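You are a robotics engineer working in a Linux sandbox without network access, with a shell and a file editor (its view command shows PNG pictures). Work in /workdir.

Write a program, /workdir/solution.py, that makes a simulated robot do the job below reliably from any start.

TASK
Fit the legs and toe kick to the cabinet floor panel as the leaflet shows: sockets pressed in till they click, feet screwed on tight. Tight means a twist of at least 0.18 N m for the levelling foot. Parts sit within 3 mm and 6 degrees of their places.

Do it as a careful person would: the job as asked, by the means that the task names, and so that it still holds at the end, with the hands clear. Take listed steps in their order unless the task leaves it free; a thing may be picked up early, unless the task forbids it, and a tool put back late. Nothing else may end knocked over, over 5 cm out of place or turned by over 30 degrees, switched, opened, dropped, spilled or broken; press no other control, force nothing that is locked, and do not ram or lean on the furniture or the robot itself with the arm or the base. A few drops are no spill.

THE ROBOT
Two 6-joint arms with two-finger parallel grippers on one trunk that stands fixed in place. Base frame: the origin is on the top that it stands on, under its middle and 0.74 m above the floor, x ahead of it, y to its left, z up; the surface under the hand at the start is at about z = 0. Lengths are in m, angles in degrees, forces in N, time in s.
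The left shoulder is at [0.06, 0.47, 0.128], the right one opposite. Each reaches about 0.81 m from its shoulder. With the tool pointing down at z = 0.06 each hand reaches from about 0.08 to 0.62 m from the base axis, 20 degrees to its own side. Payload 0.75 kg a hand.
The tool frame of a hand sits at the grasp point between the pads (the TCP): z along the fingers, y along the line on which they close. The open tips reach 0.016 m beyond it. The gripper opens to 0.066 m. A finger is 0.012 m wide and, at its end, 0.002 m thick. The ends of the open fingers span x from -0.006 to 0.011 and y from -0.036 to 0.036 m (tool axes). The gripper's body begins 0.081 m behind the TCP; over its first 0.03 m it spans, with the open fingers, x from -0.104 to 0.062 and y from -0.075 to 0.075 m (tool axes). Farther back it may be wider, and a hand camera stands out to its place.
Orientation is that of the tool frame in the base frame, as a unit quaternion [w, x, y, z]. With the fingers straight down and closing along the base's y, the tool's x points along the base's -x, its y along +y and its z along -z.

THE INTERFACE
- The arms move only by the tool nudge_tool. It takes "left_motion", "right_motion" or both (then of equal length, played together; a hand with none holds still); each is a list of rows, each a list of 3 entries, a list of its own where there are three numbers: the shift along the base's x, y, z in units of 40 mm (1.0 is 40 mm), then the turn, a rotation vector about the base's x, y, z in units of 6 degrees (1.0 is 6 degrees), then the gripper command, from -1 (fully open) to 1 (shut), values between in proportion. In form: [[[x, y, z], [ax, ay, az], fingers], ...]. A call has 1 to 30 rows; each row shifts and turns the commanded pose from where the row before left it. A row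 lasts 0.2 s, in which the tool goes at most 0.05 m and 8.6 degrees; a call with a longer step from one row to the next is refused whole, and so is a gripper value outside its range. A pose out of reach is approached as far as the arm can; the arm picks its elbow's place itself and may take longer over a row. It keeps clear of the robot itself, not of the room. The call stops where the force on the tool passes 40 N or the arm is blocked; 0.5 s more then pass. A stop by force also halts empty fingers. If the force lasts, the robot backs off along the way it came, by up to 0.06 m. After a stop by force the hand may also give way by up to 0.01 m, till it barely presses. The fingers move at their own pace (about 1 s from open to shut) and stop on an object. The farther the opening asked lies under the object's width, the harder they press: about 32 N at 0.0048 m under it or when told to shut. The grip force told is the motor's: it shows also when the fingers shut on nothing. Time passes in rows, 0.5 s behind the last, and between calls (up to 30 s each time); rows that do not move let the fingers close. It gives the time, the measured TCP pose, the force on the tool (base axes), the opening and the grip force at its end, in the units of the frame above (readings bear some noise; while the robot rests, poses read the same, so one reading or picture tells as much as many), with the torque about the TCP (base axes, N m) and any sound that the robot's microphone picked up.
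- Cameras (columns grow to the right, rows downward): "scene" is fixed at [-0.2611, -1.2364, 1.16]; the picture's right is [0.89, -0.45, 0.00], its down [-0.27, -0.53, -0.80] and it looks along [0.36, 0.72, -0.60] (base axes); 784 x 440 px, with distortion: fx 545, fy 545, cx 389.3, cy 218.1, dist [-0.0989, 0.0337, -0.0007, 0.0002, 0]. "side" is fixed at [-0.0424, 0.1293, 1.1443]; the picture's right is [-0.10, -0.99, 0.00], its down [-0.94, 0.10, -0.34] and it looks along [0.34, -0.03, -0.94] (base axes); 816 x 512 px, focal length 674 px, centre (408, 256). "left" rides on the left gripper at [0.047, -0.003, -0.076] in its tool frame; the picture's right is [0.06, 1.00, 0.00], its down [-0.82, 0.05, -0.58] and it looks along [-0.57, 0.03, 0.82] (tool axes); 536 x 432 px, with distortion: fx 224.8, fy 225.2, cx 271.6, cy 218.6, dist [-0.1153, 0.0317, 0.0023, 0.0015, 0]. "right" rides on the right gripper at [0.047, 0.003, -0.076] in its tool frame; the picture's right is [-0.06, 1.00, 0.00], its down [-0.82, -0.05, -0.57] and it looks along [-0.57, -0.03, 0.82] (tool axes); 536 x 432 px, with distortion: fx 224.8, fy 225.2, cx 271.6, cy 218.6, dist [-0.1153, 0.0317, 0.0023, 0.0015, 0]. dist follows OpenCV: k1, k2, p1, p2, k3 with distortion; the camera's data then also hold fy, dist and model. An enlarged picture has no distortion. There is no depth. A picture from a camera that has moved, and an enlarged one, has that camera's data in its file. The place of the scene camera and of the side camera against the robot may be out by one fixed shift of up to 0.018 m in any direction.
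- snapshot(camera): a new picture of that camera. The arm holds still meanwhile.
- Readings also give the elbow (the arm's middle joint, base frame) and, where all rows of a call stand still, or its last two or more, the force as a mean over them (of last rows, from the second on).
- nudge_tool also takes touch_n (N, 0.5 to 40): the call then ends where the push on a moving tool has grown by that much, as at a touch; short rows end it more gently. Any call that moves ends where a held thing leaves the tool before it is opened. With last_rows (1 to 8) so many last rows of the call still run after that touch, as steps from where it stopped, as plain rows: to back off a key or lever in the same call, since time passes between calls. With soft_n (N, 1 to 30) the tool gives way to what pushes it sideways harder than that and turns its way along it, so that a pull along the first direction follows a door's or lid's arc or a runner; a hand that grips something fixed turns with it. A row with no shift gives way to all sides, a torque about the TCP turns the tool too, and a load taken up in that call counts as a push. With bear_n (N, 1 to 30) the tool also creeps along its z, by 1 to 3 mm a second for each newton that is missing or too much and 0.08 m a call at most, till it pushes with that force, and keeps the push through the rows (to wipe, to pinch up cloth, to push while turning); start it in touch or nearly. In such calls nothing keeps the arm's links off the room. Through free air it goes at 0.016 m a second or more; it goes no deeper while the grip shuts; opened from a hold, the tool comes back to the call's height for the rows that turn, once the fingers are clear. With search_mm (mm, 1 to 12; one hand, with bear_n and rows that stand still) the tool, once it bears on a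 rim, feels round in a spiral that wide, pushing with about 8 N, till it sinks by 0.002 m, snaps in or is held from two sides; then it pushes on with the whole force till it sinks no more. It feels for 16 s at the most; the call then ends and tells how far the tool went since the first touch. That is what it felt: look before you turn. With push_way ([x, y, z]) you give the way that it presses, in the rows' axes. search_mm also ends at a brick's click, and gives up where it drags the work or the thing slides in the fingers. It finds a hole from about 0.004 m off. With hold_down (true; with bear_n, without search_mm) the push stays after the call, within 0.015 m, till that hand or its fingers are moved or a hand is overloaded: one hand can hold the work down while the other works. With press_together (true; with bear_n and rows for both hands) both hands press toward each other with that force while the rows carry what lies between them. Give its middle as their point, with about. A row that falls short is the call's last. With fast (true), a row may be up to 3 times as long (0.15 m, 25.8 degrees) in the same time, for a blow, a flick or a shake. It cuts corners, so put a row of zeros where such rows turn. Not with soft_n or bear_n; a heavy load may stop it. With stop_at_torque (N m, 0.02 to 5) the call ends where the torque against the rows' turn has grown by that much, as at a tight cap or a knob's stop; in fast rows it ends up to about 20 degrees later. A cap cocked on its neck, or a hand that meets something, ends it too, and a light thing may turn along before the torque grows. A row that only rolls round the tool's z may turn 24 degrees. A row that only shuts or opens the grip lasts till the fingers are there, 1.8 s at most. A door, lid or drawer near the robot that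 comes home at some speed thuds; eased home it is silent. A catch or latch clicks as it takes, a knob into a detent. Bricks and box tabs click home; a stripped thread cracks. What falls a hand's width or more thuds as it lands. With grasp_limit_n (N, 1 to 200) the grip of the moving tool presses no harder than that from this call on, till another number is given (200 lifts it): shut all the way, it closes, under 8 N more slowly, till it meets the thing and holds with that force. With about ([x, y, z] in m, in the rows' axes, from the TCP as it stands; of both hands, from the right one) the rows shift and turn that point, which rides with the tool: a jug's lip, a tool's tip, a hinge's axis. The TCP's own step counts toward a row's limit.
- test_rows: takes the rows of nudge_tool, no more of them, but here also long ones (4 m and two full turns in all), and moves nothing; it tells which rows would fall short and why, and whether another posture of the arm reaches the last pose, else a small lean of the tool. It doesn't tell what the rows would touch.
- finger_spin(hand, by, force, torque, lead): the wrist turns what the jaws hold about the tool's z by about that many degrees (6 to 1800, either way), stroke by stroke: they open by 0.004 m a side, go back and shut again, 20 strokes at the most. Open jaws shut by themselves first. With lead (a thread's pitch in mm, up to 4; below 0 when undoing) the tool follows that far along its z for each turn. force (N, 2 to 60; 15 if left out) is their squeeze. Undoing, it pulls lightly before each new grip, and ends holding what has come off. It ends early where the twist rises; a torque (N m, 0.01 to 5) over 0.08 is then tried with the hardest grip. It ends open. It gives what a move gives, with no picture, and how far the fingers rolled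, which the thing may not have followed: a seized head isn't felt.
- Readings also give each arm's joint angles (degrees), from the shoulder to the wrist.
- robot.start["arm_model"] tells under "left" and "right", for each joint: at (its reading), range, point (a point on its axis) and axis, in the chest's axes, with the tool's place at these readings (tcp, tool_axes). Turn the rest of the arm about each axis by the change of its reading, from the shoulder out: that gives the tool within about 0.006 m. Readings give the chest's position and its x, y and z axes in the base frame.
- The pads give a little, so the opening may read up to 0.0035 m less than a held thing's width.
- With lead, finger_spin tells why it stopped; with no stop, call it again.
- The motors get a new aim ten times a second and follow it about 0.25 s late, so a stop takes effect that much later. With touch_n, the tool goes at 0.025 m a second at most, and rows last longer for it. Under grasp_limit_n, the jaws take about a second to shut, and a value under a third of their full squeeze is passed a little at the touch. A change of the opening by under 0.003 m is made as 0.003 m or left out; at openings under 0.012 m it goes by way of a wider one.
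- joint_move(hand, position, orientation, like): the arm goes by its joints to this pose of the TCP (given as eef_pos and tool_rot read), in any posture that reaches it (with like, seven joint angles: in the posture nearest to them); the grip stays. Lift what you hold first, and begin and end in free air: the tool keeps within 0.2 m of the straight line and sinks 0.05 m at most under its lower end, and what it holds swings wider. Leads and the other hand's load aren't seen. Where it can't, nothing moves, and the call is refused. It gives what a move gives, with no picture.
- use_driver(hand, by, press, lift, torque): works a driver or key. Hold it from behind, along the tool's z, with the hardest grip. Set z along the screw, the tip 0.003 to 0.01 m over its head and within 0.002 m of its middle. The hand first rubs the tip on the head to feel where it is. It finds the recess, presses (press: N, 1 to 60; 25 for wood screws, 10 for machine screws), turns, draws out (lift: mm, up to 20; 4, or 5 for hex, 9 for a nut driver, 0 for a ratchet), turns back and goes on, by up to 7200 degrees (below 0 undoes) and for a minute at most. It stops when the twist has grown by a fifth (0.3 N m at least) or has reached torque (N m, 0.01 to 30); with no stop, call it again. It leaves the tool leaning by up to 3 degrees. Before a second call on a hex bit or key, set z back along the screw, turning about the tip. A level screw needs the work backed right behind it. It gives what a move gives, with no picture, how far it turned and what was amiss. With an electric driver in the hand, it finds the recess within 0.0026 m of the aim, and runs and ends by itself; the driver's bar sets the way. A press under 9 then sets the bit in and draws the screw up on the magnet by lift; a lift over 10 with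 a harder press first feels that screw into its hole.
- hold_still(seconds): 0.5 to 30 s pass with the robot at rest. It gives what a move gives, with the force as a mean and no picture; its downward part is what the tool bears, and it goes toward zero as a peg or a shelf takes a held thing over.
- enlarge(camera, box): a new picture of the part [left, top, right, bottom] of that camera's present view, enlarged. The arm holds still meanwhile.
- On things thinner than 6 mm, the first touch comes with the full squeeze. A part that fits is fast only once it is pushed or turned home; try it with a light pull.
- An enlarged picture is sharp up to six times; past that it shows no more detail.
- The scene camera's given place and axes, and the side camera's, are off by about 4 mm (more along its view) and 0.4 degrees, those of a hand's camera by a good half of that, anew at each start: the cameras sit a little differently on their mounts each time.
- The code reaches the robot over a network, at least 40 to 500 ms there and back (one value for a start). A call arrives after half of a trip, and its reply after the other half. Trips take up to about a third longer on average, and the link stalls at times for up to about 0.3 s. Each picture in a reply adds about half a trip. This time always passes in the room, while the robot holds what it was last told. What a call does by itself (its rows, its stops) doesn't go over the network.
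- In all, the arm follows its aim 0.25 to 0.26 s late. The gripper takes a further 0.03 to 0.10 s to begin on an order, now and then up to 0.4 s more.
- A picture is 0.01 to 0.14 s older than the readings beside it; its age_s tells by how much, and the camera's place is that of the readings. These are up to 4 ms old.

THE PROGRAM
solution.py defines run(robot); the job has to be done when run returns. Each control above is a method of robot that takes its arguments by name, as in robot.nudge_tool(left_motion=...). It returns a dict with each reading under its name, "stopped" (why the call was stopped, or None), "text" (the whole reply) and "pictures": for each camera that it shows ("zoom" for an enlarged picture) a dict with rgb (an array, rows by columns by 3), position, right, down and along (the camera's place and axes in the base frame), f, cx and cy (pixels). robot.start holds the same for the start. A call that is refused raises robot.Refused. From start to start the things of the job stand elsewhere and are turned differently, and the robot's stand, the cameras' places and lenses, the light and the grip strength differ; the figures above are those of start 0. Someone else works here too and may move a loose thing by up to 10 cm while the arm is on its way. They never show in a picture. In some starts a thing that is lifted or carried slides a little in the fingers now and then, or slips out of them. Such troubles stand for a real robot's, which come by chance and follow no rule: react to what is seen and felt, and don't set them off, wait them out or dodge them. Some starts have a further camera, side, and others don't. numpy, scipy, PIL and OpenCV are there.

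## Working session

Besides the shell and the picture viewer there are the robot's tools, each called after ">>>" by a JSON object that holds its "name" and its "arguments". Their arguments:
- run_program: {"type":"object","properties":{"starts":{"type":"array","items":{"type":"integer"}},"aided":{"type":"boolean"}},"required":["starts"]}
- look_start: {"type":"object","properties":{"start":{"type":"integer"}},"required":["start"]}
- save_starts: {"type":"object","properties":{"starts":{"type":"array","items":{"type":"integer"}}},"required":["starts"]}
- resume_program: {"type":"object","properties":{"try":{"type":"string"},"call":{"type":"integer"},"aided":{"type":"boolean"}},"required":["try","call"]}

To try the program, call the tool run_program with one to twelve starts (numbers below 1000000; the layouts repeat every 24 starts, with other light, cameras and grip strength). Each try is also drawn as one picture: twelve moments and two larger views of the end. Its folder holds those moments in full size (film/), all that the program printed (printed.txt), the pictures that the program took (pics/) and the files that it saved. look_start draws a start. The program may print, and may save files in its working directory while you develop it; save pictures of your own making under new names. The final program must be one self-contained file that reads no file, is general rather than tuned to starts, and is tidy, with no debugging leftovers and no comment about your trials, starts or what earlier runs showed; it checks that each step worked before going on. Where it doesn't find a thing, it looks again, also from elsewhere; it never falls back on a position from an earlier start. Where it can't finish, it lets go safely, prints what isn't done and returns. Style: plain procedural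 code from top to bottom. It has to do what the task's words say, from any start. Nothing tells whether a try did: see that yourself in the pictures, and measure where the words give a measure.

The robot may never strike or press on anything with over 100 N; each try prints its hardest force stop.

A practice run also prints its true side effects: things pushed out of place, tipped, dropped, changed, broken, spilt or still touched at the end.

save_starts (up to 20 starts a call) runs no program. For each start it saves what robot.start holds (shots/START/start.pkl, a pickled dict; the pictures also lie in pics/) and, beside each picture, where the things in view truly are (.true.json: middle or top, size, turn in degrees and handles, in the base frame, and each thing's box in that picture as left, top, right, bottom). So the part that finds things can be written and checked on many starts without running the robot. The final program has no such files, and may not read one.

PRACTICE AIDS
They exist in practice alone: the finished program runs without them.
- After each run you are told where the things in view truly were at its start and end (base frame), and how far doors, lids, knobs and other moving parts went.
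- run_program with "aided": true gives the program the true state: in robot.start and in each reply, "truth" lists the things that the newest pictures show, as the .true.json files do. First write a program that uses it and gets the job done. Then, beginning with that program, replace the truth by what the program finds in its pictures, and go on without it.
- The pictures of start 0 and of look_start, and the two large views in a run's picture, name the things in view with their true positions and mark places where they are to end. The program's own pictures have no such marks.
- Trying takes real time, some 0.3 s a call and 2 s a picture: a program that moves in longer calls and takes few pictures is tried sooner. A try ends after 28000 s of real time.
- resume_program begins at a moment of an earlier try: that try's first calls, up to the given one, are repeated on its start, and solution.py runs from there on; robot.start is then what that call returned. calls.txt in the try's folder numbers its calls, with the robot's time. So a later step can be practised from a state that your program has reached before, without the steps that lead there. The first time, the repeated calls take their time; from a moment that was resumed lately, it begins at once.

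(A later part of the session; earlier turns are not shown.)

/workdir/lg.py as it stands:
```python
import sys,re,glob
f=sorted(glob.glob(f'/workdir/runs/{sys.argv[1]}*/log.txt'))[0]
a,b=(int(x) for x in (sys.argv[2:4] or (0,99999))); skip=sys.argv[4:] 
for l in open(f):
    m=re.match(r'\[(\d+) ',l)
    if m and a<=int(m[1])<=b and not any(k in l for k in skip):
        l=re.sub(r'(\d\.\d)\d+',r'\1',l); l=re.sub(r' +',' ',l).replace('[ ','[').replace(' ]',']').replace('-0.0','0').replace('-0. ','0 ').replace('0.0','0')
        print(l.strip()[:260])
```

>>> {"name": "resume_program", "arguments": {"try": "011_start12", "call": 68, "aided": true}}

```text
start 12: the program ran to its end; ended at 436 s after 196 calls; force stops 0; side effects: none; picture: runs/017_start12/film.png
truly, at the start (base frame, m): cabinet floor panel middle [0.378, 0.046, 0.009], turned -89.0 degrees; square leg middle [0.119, -0.212, 0.044], turned -106.0 degrees; square leg middle [0.437, -0.233, 0.044], turned -72.0 degrees; square leg middle [0.18, -0.051, 0.044], turned 76.0 degrees; square leg middle [0.397, -0.179, 0.044], turned 0.0 degrees; toe kick clip middle [0.121, 0.148, 0.015], turned 148.0 degrees; toe kick clip middle [0.533, 0.318, 0.015], turned -27.0 degrees; toe kick board middle [0.38, 0.47, 0.056], turned 0.0 degrees; leg socket middle [0.054, 0.254, 0.018], turned -173.0 degrees; levelling foot middle [0.378, -0.378, 0.018], turned 25.0 degrees; leg socket middle [0.231, 0.279, 0.018], turned -86.0 degrees; levelling foot middle [0.204, -0.317, 0.018], turned -162.0 degrees; leg socket middle [0.373, 0.361, 0.018], turned 110.0 degrees; levelling foot middle [0.284, -0.195, 0.018], turned -101.0 degrees; leg socket middle [0.324, 0.577, 0.018], turned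 115.0 degrees; levelling foot middle [0.579, -0.357, 0.018], turned -176.0 degrees
truly, at the end (base frame, m): cabinet floor panel middle [0.377, 0.044, 0.009], turned -88.0 degrees; square leg middle [0.283, -0.084, 0.068], turned -88.0 degrees; square leg middle [0.437, -0.233, 0.044], turned -72.0 degrees; square leg middle [0.275, 0.166, 0.068], turned 92.0 degrees; square leg middle [0.393, -0.08, 0.068], turned 2.0 degrees; toe kick clip middle [0.121, 0.148, 0.015], turned 148.0 degrees; toe kick clip middle [0.533, 0.318, 0.015], turned -27.0 degrees; toe kick board middle [0.38, 0.47, 0.056], turned 0.0 degrees; leg socket middle [0.283, -0.084, 0.027], turned -178.0 degrees; levelling foot middle [0.378, -0.378, 0.018], turned 25.0 degrees; leg socket middle [0.275, 0.166, 0.027], turned -88.0 degrees; levelling foot middle [0.204, -0.317, 0.018], turned -162.0 degrees; leg socket middle [0.386, 0.169, 0.027], turned 92.0 degrees; levelling foot middle [0.284, -0.195, 0.018], turned -101.0 degrees; leg socket middle [0.393, -0.081, 0.027], turned 92.0 degrees; levelling foot middle [0.579, -0.357, 0.018], turned -176.0 degrees
```

```bash
cd /workdir && python lg.py 017 0 9999 settle checkpoint | head -130
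```

```text
[68 142] plan socket 0 left 0 [0.3 0.1 0]
[71 150] seen socket 1.1 [0 0 0.8 0.1 0.2 -0.3]
[73 152] gap 51.8 [-1.1 0.6 -0.3 0.1 0 0]
[75 157] panel 1.0 [-0.1 0.2 0.2 0 0 0] [0.2 0.2 0.4 0.1 0.1 0.1]
[77 159] load 1.1 [0.4 0.4 0 0 -0.6 -0.1]
[81 164] in [0.6 0.3 9.3 -0.5 0 -0.1] [1.5 0. 3.2] [0.2 0.4 0.3 0 0.4 0.4] 3.0
[82 165] in [0.6 0.5 8.1 -0.4 0 -0.1] [0.9 0.2 5.3] [0.2 0.6 0.4 0.3 0.2 0.5] 3.0
[83 167] in [0.8 0.7 7.0 -0.6 0 0.] [-0.2 1.8 6.2] [0.3 0.8 0.4 0.4 0.4 0.5] 2.4
[84 168] in [0.5 0.6 5.6 -0.2 0 -0.1] [-4.6 5.2 11.4] [0.3 1.4 0.4 -0.1 0 0.2] 6.0
[85 169] in [0.7 0.6 4.8 -0.1 0 0] [-1.9 2.8 16.1] [0.4 1.9 0.7 -0.1 0 0.1] 6.0
[86 170] in [0.7 0.6 4.2 -0.1 0 0] [-2.6 3.5 21.3] [0.5 2.4 0.9 -0.1 0 0.1] 6.0
[87 171] call nudge_tool {} | heard: snap
[87 171] in [0.5 0.7 0 0 0.2 0] [-2.0 3.6 24.5] [0.5 2.5 1.2 -0.1 0.2 0.1] 6.0
[91 176] result 0.2 True 1.1 [0.6 0 0.4 0.2 0 0] ([0.3, 0.1, 0], 91.0, 1, [0, 0]) ([0.3, 0, 0], -89.0, 0, [0, 0])
[91 176] plan socket 0 left 0 [0.2 0.1 0]
[93 180] seen socket 1.1 [0.6 0 1.1 0 0. -0.1]
[95 184] gap 51.8 [-0.3 1.5 -0.1 0 0 -0.3]
[97 188] panel 1.0 [0 -0.1 0.2 0 0 0] [0.3 0.3 0.5 0.1 0.1 0.1]
[99 190] load 1.0 [0.1 1.0 0.2 0.1 -0.7 -0.1]
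[102 194] in [0.1 0.4 8.9 -0.4 0 -0.1] [1.9 -1.0 3.9] [0.3 0.6 0 0.1 0.3 0.1] 3.0
[103 195] in [0.2 0.7 7.6 -0.6 -0.1 -0.1] [0.2 -0.2 6.8] [0.3 0.9 0 0.2 0.2 0.2] 3.0
[104 196] in [0.3 0.5 5.2 -0.2 -0.1 -0.1] [-2.5 4.3 12.0] [0.3 1.5 0 0 0.3 0.1] 6.0
[105 198] in [0.2 0.4 3.8 -0.1 0 -0.1] [-5.2 7.4 18.8] [0.3 2.0 0.1 0 0 0.1] 6.0
[106 199] call nudge_tool {} | heard: snap
[106 199] in [0 0.4 0.3 0.1 0 -0.1] [-1.3 2.1 21.5] [0.3 2.2 0.5 0 0.1 0.1] 6.0
[110 203] result 0.5 True 1.1 [0.1 -0.3 0.4 0.1 -0.2 0] ([0.2, 0.1, 0], -88.0, 1, [0, 0]) ([0.3, 0, 0], -88.0, 0, [0, 0])
[110 203] plan socket 1.0 left 8 [0.2 0 0]
[112 208] seen socket 1.0 [0.2 -0.1 0.1 0 0 0]
[117 215] gap 51.4 [0.7 -0.2 -0.5 -0.8 0.2 0]
[119 221] panel 1.0 [-0.4 -0.5 0 0 0. 0.1] [0.4 0.3 0.5 0.1 0.1 0.2]
[121 223] load 1.2 [0.3 0.6 0.3 0.5 -0.9 -0.6]
[125 228] in [0.8 0.7 8.3 0.2 -0.3 -0.2] [2.6 -4.4 4.2] [0.2 0.5 0.3 0.2 -0.1 0.4] 3.0
[126 229] in [0.6 0.8 7.4 0.3 -0.3 -0.] [-2.9 10.9 3.0] [0.2 0.6 0.6 0.5 -0.3 0.3] 3.0
[127 231] in [0.5 0.7 4.3 -0.1 -0.4 -0.1] [3.7 -7.9 9.3] [0 1.4 0.1 0.3 0.8 0] 9.0
[128 232] in [0.5 0.7 3.8 -0.1 -0.4 -0.1] [-3.3 9.4 11.7] [0 2.2 0.1 0.2 0.4 0] 9.0
[129 233] call nudge_tool {} | heard: snap
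[129 233] in [0.5 0.6 0.2 0.1 -0.1 -0.1] [-0.5 0 15.7] [-0.1 2.6 0.4 0 0.6 0] 9.0
[133 237] result 0.3 True 1.2 [-0.4 -0.6 0.6 -0.2 -0.4 -0.1] ([0.2, 0, 0], -179.0, 1, [0, 0]) ([0.3, 0, 0], -89.0, 0, [0, 0])
[133 237] plan socket 8.2 left 24 [0.3 0 0]
[136 246] seen socket 1.0 [0 0.3 1.5 0 0 -0.3]
[140 252] gap 51.4 [0.3 -0.1 0.2 0 -0.3 -0.2]
[143 260] panel 1.0 [0.1 -0.6 0.2 0 0 -0.1] [0.6 0.3 0.6 0.1 0.1 0.2]
[145 263] load 1.0 [-1.9 0 1.4 0 0.2 -0.6]
[151 270] in [-0.6 2.2 8.3 0.8 0.1 0.1] [-5.4 12.3 1.8] [0.2 0.3 0.6 0.1 -1.0 0.1] 3.0
[152 272] in [0.2 0.5 8.2 0.5 -0.2 0] [2.4 -3.6 7.3] [0.1 0.5 0.7 0.4 -0.7 0.2] 3.0
[153 273] in [0.4 0.3 8.3 0.4 -0.2 -0.2] [-2.8 6.9 1.3] [0.2 -0.1 0.2 0.2 -0.9 0.6] -10.8
[154 274] in [0.8 -0.4 8.5 0.1 -0.2 0] [2.6 -2.3 3.5] [0.2 0 0.3 0.4 -0.5 0.6] 3.0
[155 275] in [0.8 -0.6 8.4 0 -0.3 0] [1.6 0 2.4] [0.2 0.3 0.3 0.6 0 0.6] 3.0
[156 277] in [0.8 -0.6 8.4 0 -0.3 0] [4.7 -7.3 5.5] [0.2 0.4 0.4 0.8 0.2 0.6] 3.0
[157 278] in [0.8 -0.4 8.4 0 -0.3 0] [0.1 2.8 0.6] [0.2 0.1 0.1 0.9 0.1 0.6] -6.0
[158 279] in [0.7 -0.5 8.4 0 -0.2 0] [2.7 -1.6 1.9] [0.2 0.3 0.3 1.0 0.4 0.6] 3.0
[159 280] in [0.6 -0.5 8.4 0 -0.2 0] [5.9 -7.9 4.4] [0.2 0.5 0.4 1.2 0.8 0.5] 3.0
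[160 281] in [-0.3 0.8 8.5 0.1 0.5 0.3] [-2.1 8.3 1.5] [0.4 0.6 0.8 0.6 0.3 0.6] 3.0
[161 283] in [-0.3 0.7 8.5 0.1 0.5 0.3] [4.4 -5.0 6.0] [0.4 0.7 1.0 0.7 0.1 0.1] 3.0
[162 284] in [-0.1 0.5 8.4 0.1 0.4 0.2] [4.7 -6.9 5.3] [0.3 0.4 0.6 0.8 0 -0.2] -7.1
[163 285] in [-0.2 0.5 8.3 0.1 0.4 0.1] [2.8 -2.9 5.2] [0.4 0.5 0.7 0.8 0 -0.4] 3.0
[164 286] in [-0.3 0.5 8.2 0.2 0.3 -0.3] [2.9 -3.2 3.7] [0.4 0.2 0.5 0.8 -0.4 -0.2] -5.4
[165 287] in [-0.3 0.4 8.0 0 0.6 -0.2] [-1.2 4.3 4.6] [0.5 0.4 0.6 0.5 -0.6 0] 3.0
[166 289] in [0 -0.2 7.2 -0.1 0.5 -0.2] [2.5 -1.7 7.0] [0.5 0.6 0.6 0.6 -0.3 0.1] 3.0
[167 290] in [0 -0.2 5.8 0.2 -0.3 -0.3] [6.1 -8.1 9.2] [0.4 1.1 1.0 0.5 0.6 0.2] 11.7
[168 291] in [-0.1 -0.3 5.3 0.1 -0.3 -0.4] [3.5 -2.9 10.1] [0.3 1.9 1.3 0.7 1.1 0.2] 11.8
[169 292] in [-0.3 0 4.2 0.1 -0.5 -0.4] [9.0 -12.7 15.8] [0.1 2.8 1.1 1.1 1.8 0] 11.8
[170 293] in [-1.1 0.4 2.5 0.2 -0.1 -0.3] [0.8 0.3 17.5] [0 3.5 1.3 0.9 1.9 0.2] 11.8
[171 295] in [-0.7 0.2 0.5 0 -0.4 -0.3] [9.9 -15.9 23.9] [0 4.1 1.6 1.1 2.3 0] 11.7
[172 296] in [-0.8 0.1 0.3 0 -0.4 -0.3] [6.2 -9.0 25.5] [-0.1 4.9 1.8 1.4 2.7 0.1] 11.7
[173 297] in [-0.8 0 0.2 0 -0.4 -0.3] [3.6 -3.7 27.3] [-0.2 5.7 1.9 1.5 3.3 0] 11.7
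[174 298] in [-0.8 0 0 0 -0.3 -0.2] [1.4 -0.3 31.4] [-0.3 6.6 2.0 1.5 3.5 0] 11.7
[175 299] call nudge_tool {} | heard: snap
[175 299] in [-0.6 -0.2 -0.6 0 -0.1 -0.2] [-4.5 11.0 32.6] [-0.3 7.1 2.4 1.4 3.6 0.1] 10.9
[179 304] result -0.1 True 1.0 [0.1 -0.8 1.0 0.2 -0.3 0.1] ([0.3, 0, 0], 92.0, 1, [0, 0]) ([0.3, 0, 0], -88.0, 0, [0, 0])
[179 304] plan leg 0 right 0 [0.2 0 0]
[182 315] seen leg 1.1 [-0.7 1.0 1.2 0.1 0.3 -5.5]
[184 318] gap 28.9 [-0.8 -0.7 -1.1 0 0 0.1]
[186 322] panel 0.9 [-1.7 -0.3 0.1 0 0 0.3] [0.4 0.2 0.6 0.1 0.1 0.1]
[188 325] load 1.2 [0.5 0.3 -0.3 -0.1 0.3 0]
[191 328] in [0.6 -0.6 19.2 -0.2 0.2 0.1] [-0.3 1.7 2.7] [-0.1 0.4 0.2 0 0.3 0.1] 3.0
[192 330] in [0 -0.6 16.0 -0.2 0.4 0] [0.2 2.0 3.4] [0 0.3 0.1 0 0.2 0.1] 3.0
[193 331] in [0.2 -0.3 13.5 -0.2 0.4 0] [0.2 1.1 3.5] [0 0.3 0.3 0.1 0 0.1] 3.0
[194 332] in [0.8 -0.2 7.6 0 0.1 0] [1.5 3.6 3.0] [0.1 0.2 0.5 -0.1 0 0.2] 6.0
[195 333] in [0.7 -0.1 2.3 0.1 0 0.1] [0.5 1.4 3.8] [0.1 0.3 0.5 -0.1 0 0.2] 6.0
[196 334] in [0.8 0.1 0.8 0.2 0 0.1] [2.9 4.6 11.9] [0.1 0.8 0.6 0 -0.2 0.2] 6.0
[197 336] in [0.7 0.2 0.8 0.2 0 0.1] [-0.1 0.5 13.2] [0.2 1.5 0.8 -0.1 0.1 0.2] 6.0
[198 337] in [0.8 0.2 0.6 0.1 0 0.1] [-1.6 -2.3 17.4] [0.2 2.0 1.0 -0.1 0.2 0.2] 6.0
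[199 338] in [0.8 0.2 0.5 0.1 0 0.1] [-0.9 -1.7 21.6] [0.3 2.6 1.3 -0.1 0.1 0.2] 6.0
[200 339] in [0.7 0.3 0.4 0.1 0 0.1] [1.6 1.7 27.9] [0.3 3.2 1.6 -0.1 0.2 0.2] 6.0
[201 340] in [1.0 0.3 0.3 0.1 0 0.1] [2.1 3.8 30.9] [0.4 3.5 1.6 -0.1 0.2 0.2] 2.3
[202 342] in [1.0 0.3 0.3 0.1 0 0.1] [0 -1.7 29.0] [0.4 3.5 1.4 -0.1 0.3 0.2] -1.1
[206 346] result 0.6 False 1.2 [0.3 -0.1 0.4 0 0.4 -0.1] ([0.2, 0, 0], -88.0, 0, [0, 0.1]) ([0.3, 0, 0], -88.0, 0, [0, 0])
[206 346] plan leg 0 left 0 [0.2 0.1 0]
[209 356] seen leg 1.2 [1. -1.6 0.2 0 0.1 -7.5]
[213 361] gap 28.9 [0 -1.0 0.9 -0.5 0.3 0.3]
[215 366] panel 1.0 [0.9 -0.4 0.1 0 0 0] [0.5 0.2 0.6 0.1 0.1 0.1]
[217 369] load 1.3 [2.4 0.2 -0.2 0.2 0 0]
[221 374] in [0 0 20.2 0.1 -0.1 0.1] [1.3 -0.9 3.6] [0.1 0.8 0.4 0.3 0 -0.5] 6.0
[222 375] in [0.4 -0.1 17.9 0.1 -0.2 0] [1.4 -0.4 3.9] [0.1 0.8 0.4 0.4 0.1 -0.6] 3.0
[223 376] in [1.0 0.4 16.3 0.2 -0.4 0] [2.5 -0.9 5.1] [0.1 1.0 0.4 0.6 0.1 -0.7] 3.0
[224 377] in [1.1 1.0 13.3 0.3 -0.4 0] [2.6 0.1 3.1] [0.1 1.0 0.4 1.0 0.4 -0.9] 2.4
[225 378] in [1.4 1.1 5.6 0.2 -0.2 0.1] [1.8 -2.4 3.3] [-0.1 0.8 0.3 0.4 0.2 -0.5] 6.0
[226 380] in [1.5 1.2 1.0 0.2 -0.2 0.2] [0.8 -1.2 5.4] [-0.3 0.9 0.5 0.4 -0.3 -0.6] 6.0
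[227 381] in [1.1 1.1 0.3 0 -0.3 0.1] [0.3 -1.7 14.7] [-0.6 1.5 0.8 0.4 -0.4 -0.6] 6.0
[228 382] in [1.0 1.1 0.2 0 -0.3 0.3] [1.3 -3.7 19.5] [-0.8 2.2 1.1 0.3 0.1 -0.7] 6.0
[229 383] in [1.1 1.1 0.1 -0.1 -0.2 0.5] [-2.5 0.9 22.8] [-0.9 2.9 1.3 0.1 0.2 -0.6] 6.0
[230 384] in [1.4 1.1 0 -0.2 0 0.6] [-3.4 0.1 28.3] [-0.8 3.6 1.6 0 0.2 -0.5] 6.0
[231 386] in [1.4 1.1 0 -0.2 0 0.5] [-4.4 2.4 30.] [-0.7 3.9 1.5 0 0.2 -0.4] 1.4
[235 390] result 0.4 False 1.3 [0.5 0 0.4 0.1 0 0.8] ([0.2, 0.1, 0], 92.0, 0, [0, 0.1]) ([0.3, 0, 0], -88.0, 0, [0, 0])
[235 390] plan leg 0 right 0 [0.3 0 0]
[238 402] seen leg 1.1 [-2. 0.6 -0.3 0.1 0.3 0.4]
[241 406] gap 28.9 [-1.8 0.3 -1. 0.4 0.5 0.3]
[243 410] panel 0.9 [-0.8 -0.6 0.7 0. 0. 0.1] [0.5 0.2 0.5 0.1 0.2 0.1]
[245 413] load 1.2 [-0.3 1.7 -0.5 -0.1 0 -0.1]
[248 417] in [0.3 -0.8 20.4 0.1 0 0] [0.6 0.9 3.0] [-0.1 0.5 0.7 0.2 -0.3 0] 6.0
[249 418] in [0.8 -0.2 16.8 0.1 0 0] [0.6 1.4 3.9] [-0.1 0.4 0.8 0.4 -0.2 0] 3.0
[250 419] in [-0.2 0.2 13.0 0.4 0.5 -0.3] [0.3 0.5 2.9] [0 0.3 0.7 0 0 0] 3.0
[251 420] in [0 0.3 6.4 0.2 0 0] [0.5 0.6 2.8] [0.1 0.5 0.5 -0.1 0.2 0.1] 6.8
[252 422] in [0.4 0.3 0.6 0. 0.1 0] [3.2 3.5 7.0] [0.1 0.4 0.8 0 -0.3 0.1] 6.8
[253 423] in [0.5 0.3 0.1 0.3 -0.2 0] [5.6 5.5 13.2] [0.2 1.1 0.8 0 -0.1 0] 6.8
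[254 424] in [0.5 0.3 0 0.2 -0.2 0] [-2.7 -4.1 11.9] [0.2 2.0 0.7 0 0.5 0] 6.8
[255 425] in [0.5 0.4 0 0.1 -0.1 0] [-5.3 -6.8 17.6] [0.2 2.7 0.7 0 0.3 0] 6.8
[256 426] in [0.6 0.5 -0.1 0.1 -0.1 0] [-0.9 -2.0 24.1] [0.2 3.4 0.8 0 0.3 0] 6.8
[257 428] in [0.8 0.5 -0.4 0 0 0] [-8.0 -10.1 24.3] [0.2 4. 1.1 0 0.1 0] 6.8
[258 429] in [0.9 0.6 -0.5 0 0 0] [-3.1 -4.5 31.7] [0.1 4.5 1.5 0 0 0] 6.8
[259 430] in [1.0 0.6 -0.4 0 -0.1 0] [-8.9 -11.3 26.6] [0.1 4.3 1.4 0 0 0] -2.4
[260 431] in [0.9 0.5 -0.5 -0.1 0 0] [-9.3 -10.6 29.8] [0 4.7 1.6 0 0. 0] 4.6
[264 436] result 1.3 False 1.1 [0.2 0.4 0 0 0.4 0] ([0.3, 0, 0], 2.0, 0, [0, 0.1]) ([0.3, 0, 0], -88.0, 0, [0, 0])
[264 436] no plan leg
```

```bash
cd /workdir && ls && wc -l src/*.py dev/*.py && cat src/00_head.py src/10_geometry.py src/20_shapes.py
```

```text
an1.pkl
an1.py
an2.py
an3.py
an4.py
an5.py
build.py
c1.py
c2.py
c3.py
dev
dims.py
k1.py
k2.py
k3.py
k4.py
kin0.py
kin1.py
lg.py
lib.py
mont.py
off.py
pics
plot.py
resume.txt
runs
shots
solution.py
src
st1.py
start0
t1.py
t2.py
t3.pkl
t3.py
t4.py
truth.py
v
   13 src/00_head.py
   58 src/10_geometry.py
   54 src/20_shapes.py
   39 src/30_parts.py
  119 src/40_fit.py
  218 src/50_arm.py
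   99 src/60_search.py
   70 src/62_find.py
   53 src/65_calib.py
  114 src/70_plan.py
   77 src/75_survey.py
  189 src/80_handle.py
   28 dev/collect.py
   25 dev/e1.py
   63 dev/e2.py
   16 dev/e3.py
   24 dev/e4.py
   16 dev/e5.py
   15 dev/e6.py
   46 dev/h.py
 1336 total
"""Fits sockets, legs, clips, toe kick and feet to a cabinet floor panel, guided by the hand cameras."""

import cv2
import numpy as np
from numpy.linalg import inv, norm
from scipy.optimize import least_squares
from scipy.spatial import ConvexHull
from scipy.spatial.transform import Rotation

MM = 0.001
DEG = np.pi / 180
UP = np.array([0.0, 0.0, 1.0])
FAINT_EDGE = 0.008


# ---------------------------------------------------------------- poses (4 x 4 matrices, metres)

def rotation(vector):
    return cv2.Rodrigues(np.asarray(vector, float))[0]


def pose(position=(0, 0, 0), yaw=0.0, matrix=None):
    result = np.eye(4)
    result[:3, :3] = rotation([0, 0, yaw]) if matrix is None else matrix
    result[:3, 3] = position
    return result


def apply(frame, points):
    return np.asarray(points, float) @ frame[:3, :3].T + frame[:3, 3]


def difference(to, start):
    """Shift and rotation vector, in base axes, that lead from one pose to another."""
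    turn = Rotation.from_matrix(to[:3, :3] @ start[:3, :3].T).as_rotvec()
    return np.r_[to[:3, 3] - start[:3, 3], turn]


def displaced(frame, step):
    return pose(frame[:3, 3] + step[:3], matrix=rotation(step[3:]) @ frame[:3, :3])


def raised(frame, height):
    return pose([0, 0, height]) @ frame


def turned(frame, vector, about):
    """The pose rotated by a rotation vector about a point of the base frame."""
    matrix = rotation(vector)
    return pose(about - matrix @ about, matrix=matrix) @ frame


def yaw_of(frame):
    return np.arctan2(frame[1, 0] - frame[0, 1], frame[0, 0] + frame[1, 1])


def tilt_of(frame):
    return np.arccos(min(1.0, abs(frame[2, 2])))


def levelled(frame, height=None):
    x, y, z = frame[:3, 3]
    return pose([x, y, z if height is None else height], yaw_of(frame))


def wrapped(angle, period=2 * np.pi):
    return (angle + period / 2) % period - period / 2


def spacing(one, other):
    return norm(one[:2, 3] - other[:2, 3])


# ---------------------------------------------------------------- shapes (given in millimetres)

def rectangle(width, depth, z, chamfer=0.0, centre=(0, 0)):
    x, y, c = width / 2, depth / 2, chamfer
    corners = [(x, -y), (x, y), (-x, y), (-x, -y)]
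    if chamfer:
        corners = [(x, c - y), (x, y - c), (x - c, y), (c - x, y),
                   (-x, y - c), (-x, c - y), (c - x, -y), (x - c, -y)]
    return np.c_[np.add(corners, centre), np.full(len(corners), z)] * MM


def circle(diameter, z, centre=(0, 0), sides=32):
    angles = np.arange(sides) * 2 * np.pi / sides
    return np.c_[diameter / 2 * np.c_[np.cos(angles), np.sin(angles)] + centre, np.full(sides, z)] * MM


def solid(*outlines):
    """The convex body round these outlines: its corners, faces and edges.

    An edge is (start, end, normals of its two faces, whether it shows between two visible faces).
    """
    hull = ConvexHull(np.concatenate(outlines))
    edges = []
    for i, neighbours in enumerate(hull.neighbors):
        for k, j in enumerate(neighbours):
            one, other = hull.equations[i, :3], hull.equations[j, :3]
            if i < j and one @ other < 0.9999:
                edges.append((*hull.points[np.delete(hull.simplices[i], k)], one, other, one @ other < 0.85))
    return {"corners": hull.points, "faces": np.unique(hull.equations.round(6), axis=0), "edges": edges}


def block(width, depth, bottom, top, chamfer=0.0, centre=(0, 0)):
    return solid(*(rectangle(width, depth, z, chamfer, centre) for z in (bottom, top)))


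def cylinder(diameter, bottom, top, centre=(0, 0), sides=32):
    return solid(*(circle(diameter, z, centre, sides) for z in (bottom, top)))


def opening(outline):
    """The edges of an opening in a face that looks up."""
    return [(a, b, UP, UP, True) for a, b in zip(outline, np.roll(outline, -1, axis=0))]


def shape(solids, openings=(), step=2.0):
    """Solids and sample points along their edges, about one step apart."""
    samples = []
    for a, b, one, other, sharp in [edge for body in solids for edge in body["edges"]] + list(openings):
        count = max(1, round(norm(b - a) / (step * MM)))
        for share in (np.arange(count) + 0.5) / count:
            samples.append(np.r_[a + share * (b - a), (b - a) / norm(b - a), one, other, sharp])
    return {"solids": solids, "samples": np.array(samples)}
```

```bash
cd /workdir && cat src/30_parts.py src/40_fit.py
```

```text
# ---------------------------------------------------------------- the things of the job

PANEL_TOP = 18 * MM
SITES = [(-125, 12), (125, 12), (-125, -98), (125, -98)]
HOLES = [(x + dx, y + dy) for x, y in SITES for dx in (-16, 16) for dy in (-16, 16)]
EYES = [(-125, -19.3), (125, -19.3)]

SHAPES = {
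    "panel": shape([block(340, 280, 0, 18)],
                   [edge for hole in HOLES for edge in opening(circle(8.3, 18, hole, 12))], step=5),
    "socket": shape([solid(rectangle(56, 56, 9.5, 6), rectangle(56, 56, 14.5, 6), rectangle(54, 54, 15.5, 5.4)),
                     cylinder(52.6, 15.5, 35)], opening(rectangle(34, 34, 35))),
    "leg": shape([solid(rectangle(24, 24, 0, 1.2), rectangle(30, 30, 3, 3), rectangle(30, 30, 65, 3),
                        rectangle(28, 28, 66, 2.4)), solid(circle(25.7, 66), circle(25.7, 86), circle(23, 88))]),
    "clip": shape([block(40, 40, 0, 14), block(14, 24.5, 0, 7.3, centre=(0, 32.25)),
                   solid(circle(7.8, 7.3, (0, 38), 12), circle(7.8, 24, (0, 38), 12), circle(3, 30, (0, 38), 12))],
                  opening(rectangle(31, 31, 14))),
    "foot": shape([solid(circle(53, 25), circle(53, 35), circle(51, 36)), cylinder(35, 0, 25)]),
    "board": shape([block(340, 16, 0, 92)] + [cylinder(17.8, 38, 53, eye, 16) for eye in EYES]
                   + [block(40, 1.5, 35, 54.5, centre=(x, -8.75)) for x, _ in EYES],
                   [edge for eye in EYES for edge in opening(circle(9.5, 53, eye, 12))], step=3),
    "leaflet": shape([solid(rectangle(160, 430, 0, centre=(80, 0)), rectangle(10, 430, 270, centre=(150, 0)))], step=20),
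    "pole": shape([cylinder(120, 0, 45, sides=12), cylinder(76, 45, 600, sides=12)], step=20),
    "pedestal": shape([cylinder(210, 0, 25, sides=12), cylinder(140, 25, 90, sides=12),
                       cylinder(100, 90, 300, sides=12)], step=20),
}
PARTS = {"socket": 4, "leg": 4, "clip": 2, "board": 1, "foot": 4}
HAND_BODY = [block(54, 152, -104, -73), block(56, 50, -138, -86, centre=(-85, 0)),
             block(26, 26, -100, -72, centre=(52, 0)), block(68, 68, -200, -104)]


def fingers(gap):
    """The two fingers in the tool's frame."""
    inner = gap / MM / 2
    return [solid(rectangle(13, 2, 16, centre=(0, side * (inner + 1))),
                  *(rectangle(60, 28, z, centre=(0, side * (inner + 20))) for z in (-52, -80))) for side in (-1, 1)]



# ---------------------------------------------------------------- fitting shapes to pictures

def make_view(picture):
    """An undistorted picture with its lens and its gradients."""
    tone = cv2.GaussianBlur(np.sqrt(picture["rgb"].astype(np.float32) / 255), (0, 0), 0.8)
    slopes = [cv2.Sobel(tone, cv2.CV_32F, *axis, scale=1 / 8) for axis in ((1, 0), (0, 1))]
    return {"rgb": picture["rgb"], "slopes": slopes, "f": picture["f"], "centre": np.array([picture["cx"], picture["cy"]])}


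def project(view, points):
    """Pixels and depths of points of the base frame."""
    local = (points - view["camera"][:3, 3]) @ view["camera"][:3, :3]
    depth = np.maximum(local[..., 2], 1e-3)
    return local[..., :2] / depth[..., None] * view["f"] + view["centre"], depth


def on_plane(view, pixels, z):
    """The points at height z that these pixels show."""
    pixels = np.atleast_2d(pixels)
    rays = np.c_[(pixels - view["centre"]) / view["f"], np.ones(len(pixels))] @ view["camera"][:3, :3].T
    eye = view["camera"][:3, 3]
    return eye + rays * ((z - eye[2]) / np.minimum(rays[:, 2], -1e-3))[:, None]


def inside_picture(view, pixels, border=2):
    height, width = view["rgb"].shape[:2]
    return np.all((pixels >= border) & (pixels <= [width - 1 - border, height - 1 - border]), axis=-1)


def hidden(points, eye, solids, frame, margin):
    """Which points the solids, placed at frame and grown by margin, hide from the eye."""
    points, eye = apply(inv(frame), points), apply(inv(frame), eye)
    result = np.zeros(len(points), bool)
    for body in solids:
        normals = body["faces"][:, :3]
        rate = (points - eye) @ normals.T
        share = (margin - body["faces"][:, 3] - normals @ eye) / np.where(rate == 0, 1e-12, rate)
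        enter = np.where(rate < 0, share, 0).max(axis=1)
        result |= enter < np.minimum(np.where(rate >= 0, share, 1).min(axis=1), 1)
    return result


def visible_edges(view, model, frame, blockers=()):
    """The model's edge samples that the view shows: points and directions in the model's frame."""
    samples, eye = model["samples"], view["camera"][:3, 3]
    towards = apply(inv(frame), eye) - samples[:, :3]
    one, other = (np.sum(samples[:, k:k + 3] * towards, axis=1) > 0 for k in (6, 9))
    samples = samples[(one != other) | (one & (samples[:, 12] > 0))]
    samples = samples[inside_picture(view, project(view, apply(frame, samples[:, :3]))[0])]
    for solids, place, margin in [(model["solids"], frame, -0.2 * MM), *view["blockers"], *blockers]:
        samples = samples[~hidden(apply(frame, samples[:, :3]), eye, solids, place, margin)]
    return samples[:, :6]


def on_outline(view, model, frame, samples):
    """Those samples behind which nothing more of the model lies, unless they are too few."""
    eye = view["camera"][:3, 3]
    beyond = eye + 3 * (apply(frame, samples[:, :3]) - eye)
    outer = ~hidden(beyond, eye, model["solids"], frame, -0.3 * MM)
    return samples[outer] if outer.sum() > 20 else samples


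def edge_offsets(view, samples, frame, reach):
    """For each sample, the likeliest edge across it within reach (m).

    Gives the offsets (pixels), their trust (0 to 1) and how they change with the pose.
    """
    points = apply(frame, samples[:, :3])
    pixels, depth = project(view, points)
    along = project(view, points + samples[:, 3:] @ frame[:3, :3].T * 1e-4)[0] - pixels
    normals = along[:, ::-1] * [1, -1] / np.maximum(norm(along, axis=1), 1e-9)[:, None]
    width = np.clip(reach * view["f"] / depth, 1.5, 40)[:, None]
    steps = np.arange(-np.ceil(width.max()) - 1, np.ceil(width.max()) + 1.1, 0.5)
    grid = (pixels[:, None] + steps[None, :, None] * normals[:, None]).astype(np.float32)
    gx, gy = (cv2.remap(slope, grid, None, cv2.INTER_LINEAR) for slope in view["slopes"])
    nx, ny = normals[:, 0, None, None], normals[:, 1, None, None]
    across, beside = norm(gx * nx + gy * ny, axis=2), norm(gx * ny - gy * nx, axis=2)
    middle = across[:, 1:-1]
    peak = (middle > across[:, :-2]) & (middle >= across[:, 2:]) & (np.abs(steps[1:-1]) <= width)
    strength = np.maximum(middle - 1.5 * beside[:, 1:-1], 0) ** 2
    trust = peak * strength / (strength + (FAINT_EDGE * max(1, reach / (1.5 * MM))) ** 2)
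    best = np.argmax(trust * (1 - 0.6 * (steps[1:-1] / width) ** 2).clip(0), axis=1)
    rows = np.arange(len(samples))
    before, at, after = (across[rows, best + k] for k in range(3))
    offsets = steps[best + 1] + 0.25 * (before - after) / np.minimum(before - 2 * at + after, -1e-9)
    slant = np.sum(normals * (pixels - view["centre"]), axis=1) / view["f"]
    pull = np.c_[normals, -slant] @ view["camera"][:3, :3].T * (view["f"] / depth)[:, None]
    trust = trust[rows, best]
    return np.where(trust > 0, offsets, 0), trust, np.c_[pull, np.cross(points - frame[:3, 3], pull)], width[:, 0]


def fit(views, model, guess, spread, reach, blockers=()):
    """Refine a pose by the edges in the views.

    spread: how far the guess may be out in x, y, z (m) and about them (rad); reach: how far to
    look for edges at first (m). Gives the pose, the share of its edges that were found and the
    pose's covariance.
    """
    frame, prior = guess, np.diag(1 / np.square(spread))
    share, information = 0.0, prior
    for round_, span in enumerate(np.geomspace(reach, 0.4 * MM, 9)):
        if round_ % 3 == 0:
            shown = [(view, visible_edges(view, model, frame, blockers)) for view in views]
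            shown = [(view, on_outline(view, model, frame, samples) if span > 3.5 * MM else samples)
                     for view, samples in shown if len(samples) > 8]
        if not shown:
            return guess, 0.0, inv(prior)
        offsets, trust, slopes, width = (np.concatenate(column) for column in zip(
            *[edge_offsets(view, samples, frame, span) for view, samples in shown]))
        step, noise = np.zeros(6), np.maximum(width / 2.5, 0.5)
        for _ in range(4):
            weights = trust / (1 + ((offsets - slopes @ step) / noise) ** 2) ** 2 / (3 * noise) ** 2
            information = prior + slopes.T @ (slopes * weights[:, None])
            step = np.linalg.solve(information, slopes.T @ (weights * offsets) + prior @ difference(guess, frame))
        frame = displaced(frame, step)
        share = np.mean(trust * (np.abs(offsets - slopes @ step) < 0.7 * width))
    return frame, share, inv(information)
```

```bash
cd /workdir && cat src/50_arm.py
```

```text
# ---------------------------------------------------------------- the arms

UPPER_ARM = np.array([0.05955, 0.0, 0.3])
FOREARM = 0.3
WRIST_TO_TOOL = 0.1998
LONGEST_REACH = 0.596
JOINT_RANGES = np.array([[-168, 168], [-97, 64], [25, 172], [-100, 100], [12, 119], [-167, 167]]) * DEG
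JOINT_PLAY = np.array([0.3, 0.55, 0.38, 0.09, 0.07, 0.2]) * DEG
JOINT_STIFFNESS = np.array([100, 265, 227, 40, 45, 30])
WIDEST_GAP = 66 * MM


def pitch(angle):
    return pose(matrix=rotation([0, angle, 0]))


def forward(arm, joints):
    """The tool's pose at these six joint angles."""
    spin = -arm["side"]
    elbow = pose(arm["shoulder"], spin * joints[0]) @ pitch(joints[1]) @ pose(UPPER_ARM) @ pitch(joints[2])
    wrist = elbow @ pose(FOREARM * UP, spin * joints[3]) @ pitch(joints[4])
    return wrist @ pose(WRIST_TO_TOOL * UP, spin * joints[5])


def levers(arm, joints, point=(0, 0, 0)):
    """How a point of the tool moves with each joint: one row for each."""
    spot = apply(forward(arm, joints), point)
    return np.array([apply(forward(arm, joints + 1e-4 * unit), point) - spot for unit in np.eye(6)]) / 1e-4


def wrist_of(tool):
    return tool[:3, 3] - WRIST_TO_TOOL * tool[:3, 2]


def wrist_angles(arm, joints, orientation):
    """The last three joint angles that, after the first three of these, give the tool this orientation."""
    spin = -arm["side"]
    rest = rotation([0, -joints[1] - joints[2], 0]) @ rotation([0, 0, -spin * joints[0]]) @ orientation
    return [spin * np.arctan2(rest[1, 2], rest[0, 2]), np.arccos(np.clip(rest[2, 2], -1, 1)),
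            spin * np.arctan2(rest[2, 1], -rest[2, 0])]


def inverse(arm, tool):
    """The joint angles for this pose of the tool, elbow up; the arm stretches towards a pose out of reach."""
    x, y, z = wrist_of(tool) - arm["shoulder"]
    upper, kink = norm(UPPER_ARM), np.arctan2(UPPER_ARM[0], UPPER_ARM[2])
    bend = np.arccos(np.clip((x * x + y * y + z * z - upper ** 2 - FOREARM ** 2) / (2 * upper * FOREARM), -1, 1))
    lean = np.arctan2(np.hypot(x, y), z) - np.arctan2(FOREARM * np.sin(bend), upper + FOREARM * np.cos(bend))
    joints = [-arm["side"] * np.arctan2(y, x), lean - kink, bend + kink]
    return np.r_[joints, wrist_angles(arm, joints, tool[:3, :3])]


def in_reach(arm, tool):
    joints = inverse(arm, tool)
    return (norm(wrist_of(tool) - arm["shoulder"]) <= LONGEST_REACH
            and np.all((joints > JOINT_RANGES[:, 0]) & (joints < JOINT_RANGES[:, 1])))


def tool_down(position, yaw):
    """Fingers straight down, with the camera looking along the heading yaw."""
    return pose(position, yaw) @ pitch(np.pi)


def camera_pose(picture):
    axes = np.c_[picture["right"], picture["down"], picture["along"]]
    return pose(picture["position"], matrix=Rotation.from_matrix(axes).as_matrix())


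def tool_reading(reply, name):
    turn = Rotation.from_quat(np.roll(reply[name + "_tool_rot"], -1))
    return pose(reply[name + "_eef_pos"], matrix=turn.as_matrix())


def make_arm(start, name, side):
    """An arm's state. The true joint angles are the readings plus the offsets, found by calibration."""
    lens = start["pictures"][name]
    mount = inv(tool_reading(start, name)) @ camera_pose(lens)
    shoulder = np.array([0.06, 0.47 * side, 0.128])
    arm = {"name": name, "side": side, "given_shoulder": shoulder, "shoulder": shoulder, "given_mount": mount,
           "mount": mount, "offsets": np.zeros(6), "play": np.zeros(6), "opening": WIDEST_GAP, "load": None,
           "lens": lens}
    note_readings(arm, start)
    return arm


def note_readings(arm, reply):
    """Take the joint angles from a reply, and refine them by the tool's position, which reads more finely."""
    name, nominal = arm["name"], arm | {"shoulder": arm["given_shoulder"]}
    joints = np.delete(reply[name + "_joint angles"], 2) * DEG
    slopes, miss = levers(nominal, joints), reply[name + "_eef_pos"] - forward(nominal, joints)[:3, 3]
    arm["readings"] = joints + slopes @ np.linalg.solve(slopes.T @ slopes + 0.15 ** 2 * np.eye(3), miss)
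    arm["gap"] = reply[name + "_finger_gap"]


def joints_of(arm):
    return arm["readings"] + arm["offsets"]


def tool_of(arm):
    return forward(arm, joints_of(arm))


def row(arm, step=np.zeros(6)):
    fingers = 1 - 2 * arm["opening"] / WIDEST_GAP
    return [(step[:3] / (40 * MM)).tolist(), (step[3:] / (6 * DEG)).tolist(), float(fingers)]


def nudge(robot, arm, rows, **options):
    reply = robot.nudge_tool(**{arm["name"] + "_motion": rows}, **options)
    note_readings(arm, reply)
    if reply["stopped"]:
        arm["play"] = np.zeros(6)
    return reply


def rows_along(arm, path, pace=1.0):
    """Rows that lead through these joint angles. Each joint is led ahead by its play, so that it follows at once."""
    rows, joints = [], joints_of(arm)
    command = forward(arm, arm["readings"] + arm["play"])
    for goal in path:
        whole = difference(forward(arm, goal), forward(arm, joints))
        count = int(max(norm(whole[:3]) / (36 * MM), np.abs(goal - joints).max() / (7 * DEG)) / pace) + 1
        moving = np.abs(goal - joints) > np.maximum(JOINT_PLAY / 8, 0.02 * DEG)
        arm["play"] = np.where(moving, np.sign(goal - joints) * JOINT_PLAY, arm["play"])
        for between in np.linspace(joints, goal, count + 1)[1:]:
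            following = forward(arm, between - arm["offsets"] + arm["play"])
            step = difference(following, command)
            parts = int(max(norm(step[:3]) / (49 * MM), norm(step[3:]) / (8.5 * DEG))) + 1
            rows += [row(arm, step / parts)] * parts
            command = following
        joints = goal
    return rows


def move(robot, arm, path, pace=1.0, rest=1, **options):
    """Lead the arm through a list of joint angles. Gives the last reply, which tells whether it was stopped."""
    small = (np.abs(path[-1] - joints_of(arm)) < 1.5 * DEG) | [True, False, False, False, False, False]
    q0, p0 = joints_of(arm), arm["play"]  #dbg
    rows = rows_along(arm, path, pace) + [row(arm)] * rest
    for first in range(0, len(rows), 30):
        reply = nudge(robot, arm, rows[first:first + 30], **options)
        if reply["stopped"]:
            return reply
    MOVES.append((SPY.n, arm["name"], q0, p0, list(path), arm["play"], joints_of(arm), reply[arm["name"] + "_ft_force"], arm["load"] is not None))  #dbg
    arm["play"] = np.clip(arm["play"] + small * (path[-1] - joints_of(arm)), -JOINT_PLAY, JOINT_PLAY)
    return reply


def line(arm, start, goal):
    """Joint angles along the straight line from one pose of the tool to another."""
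    step = difference(goal, start)
    count = int(max(norm(step[:3]) / (18 * MM), norm(step[3:]) / (6 * DEG))) + 1
    return [inverse(arm, displaced(start, step * share)) for share in np.linspace(0, 1, count + 1)[1:]]


def swung(arm, goal, point):
    """Joint angles that bring a point of the tool to where the goal has it by the wrist alone, which has the least play."""
    spot = apply(goal, point)
    planned, actual = wrist_of(goal) - spot, wrist_of(tool_of(arm)) - spot
    swing = np.cross(planned, actual) / norm(planned) / norm(actual)
    return np.r_[joints_of(arm)[:3], wrist_angles(arm, joints_of(arm), rotation(swing) @ goal[:3, :3])], norm(swing)


def settle(robot, arm, goal, point, tolerance):
    """Bring the tool to the goal so that a point that rides with it is within the tolerance, seen from above."""
    for _ in range(6):
        tool = tool_of(arm)
        miss, turn = apply(goal, point) - apply(tool, point), difference(goal, tool)[3:]
        log('    settle', miss / MM, turn / DEG, arm["play"] / DEG)  #dbg
        level = abs(miss[2]) < 2 * MM
        if level and norm(miss[:2]) < tolerance and norm(turn[:2]) < 1.2 * DEG and abs(turn[2]) < 0.6 * DEG:
            break
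        joints, swing = swung(arm, goal, point)
        if move(robot, arm, [joints if level and swing < 0.9 * DEG else inverse(arm, goal)], rest=2)["stopped"]:
            return False
    return norm(apply(goal, point) - apply(tool_of(arm), point)) < 4 * MM


def urge(robot, arm, change):
    """Change the motors' aims by these angles. What the joints don't follow stays in their play, as a push."""
    aim = arm["readings"] + arm["play"]
    step = difference(forward(arm, aim + change), forward(arm, aim))
    parts = int(max(norm(step[:3]) / (20 * MM), norm(step[3:]) / (4 * DEG))) + 1
    reply = nudge(robot, arm, [row(arm, step / parts)] * parts + [row(arm)] * 2)
    if not reply["stopped"]:
        arm["play"] = aim + change - arm["readings"]
    return reply


def set_fingers(robot, arm, opening):
    arm["opening"] = opening
    return nudge(robot, arm, [row(arm)])


def look(robot, arm, around=None):
    """A view from the arm's camera: all of it, or enlarged round some points of the base frame."""
    lens = arm["lens"]
    size = np.array(lens["rgb"].shape[1::-1])
    low, high = np.zeros(2), size
    if around is not None:
        local = apply(inv(tool_of(arm) @ arm["mount"]), around)
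        flat = np.clip(local[:, :2] / np.maximum(local[:, 2:], 0.01), -1.5, 1.5)
        pixels = flat * (1 + lens["dist"][0] * np.minimum(np.sum(flat ** 2, axis=1), 1))[:, None] * lens["f"]
        half = size * np.clip(np.max(np.ptp(pixels, axis=0) / size) / 2 + 0.04, 0.1, 0.5)
        middle = np.clip((pixels.min(axis=0) + pixels.max(axis=0)) / 2 + [lens["cx"], lens["cy"]], half, size - half)
        low, high = middle - half, middle + half
    picture = robot.enlarge(camera=arm["name"], box=[int(edge) for edge in (*low, *high)])["pictures"]["zoom"]
    arm["readings"] = inverse(arm | {"shoulder": arm["given_shoulder"]}, camera_pose(picture) @ inv(arm["given_mount"]))
    return aligned(make_view(picture) | {"arm": arm, "readings": arm["readings"], "fingers": fingers(arm["gap"])})


def aligned(view):
    """The view with its camera and the fingers in it placed by the arm's present calibration."""
    arm = view["arm"]
    tool = forward(arm, view["readings"] + arm["offsets"])
    return view | {"camera": tool @ arm["mount"], "blockers": [(view["fingers"], tool, 2 * MM)]}
```

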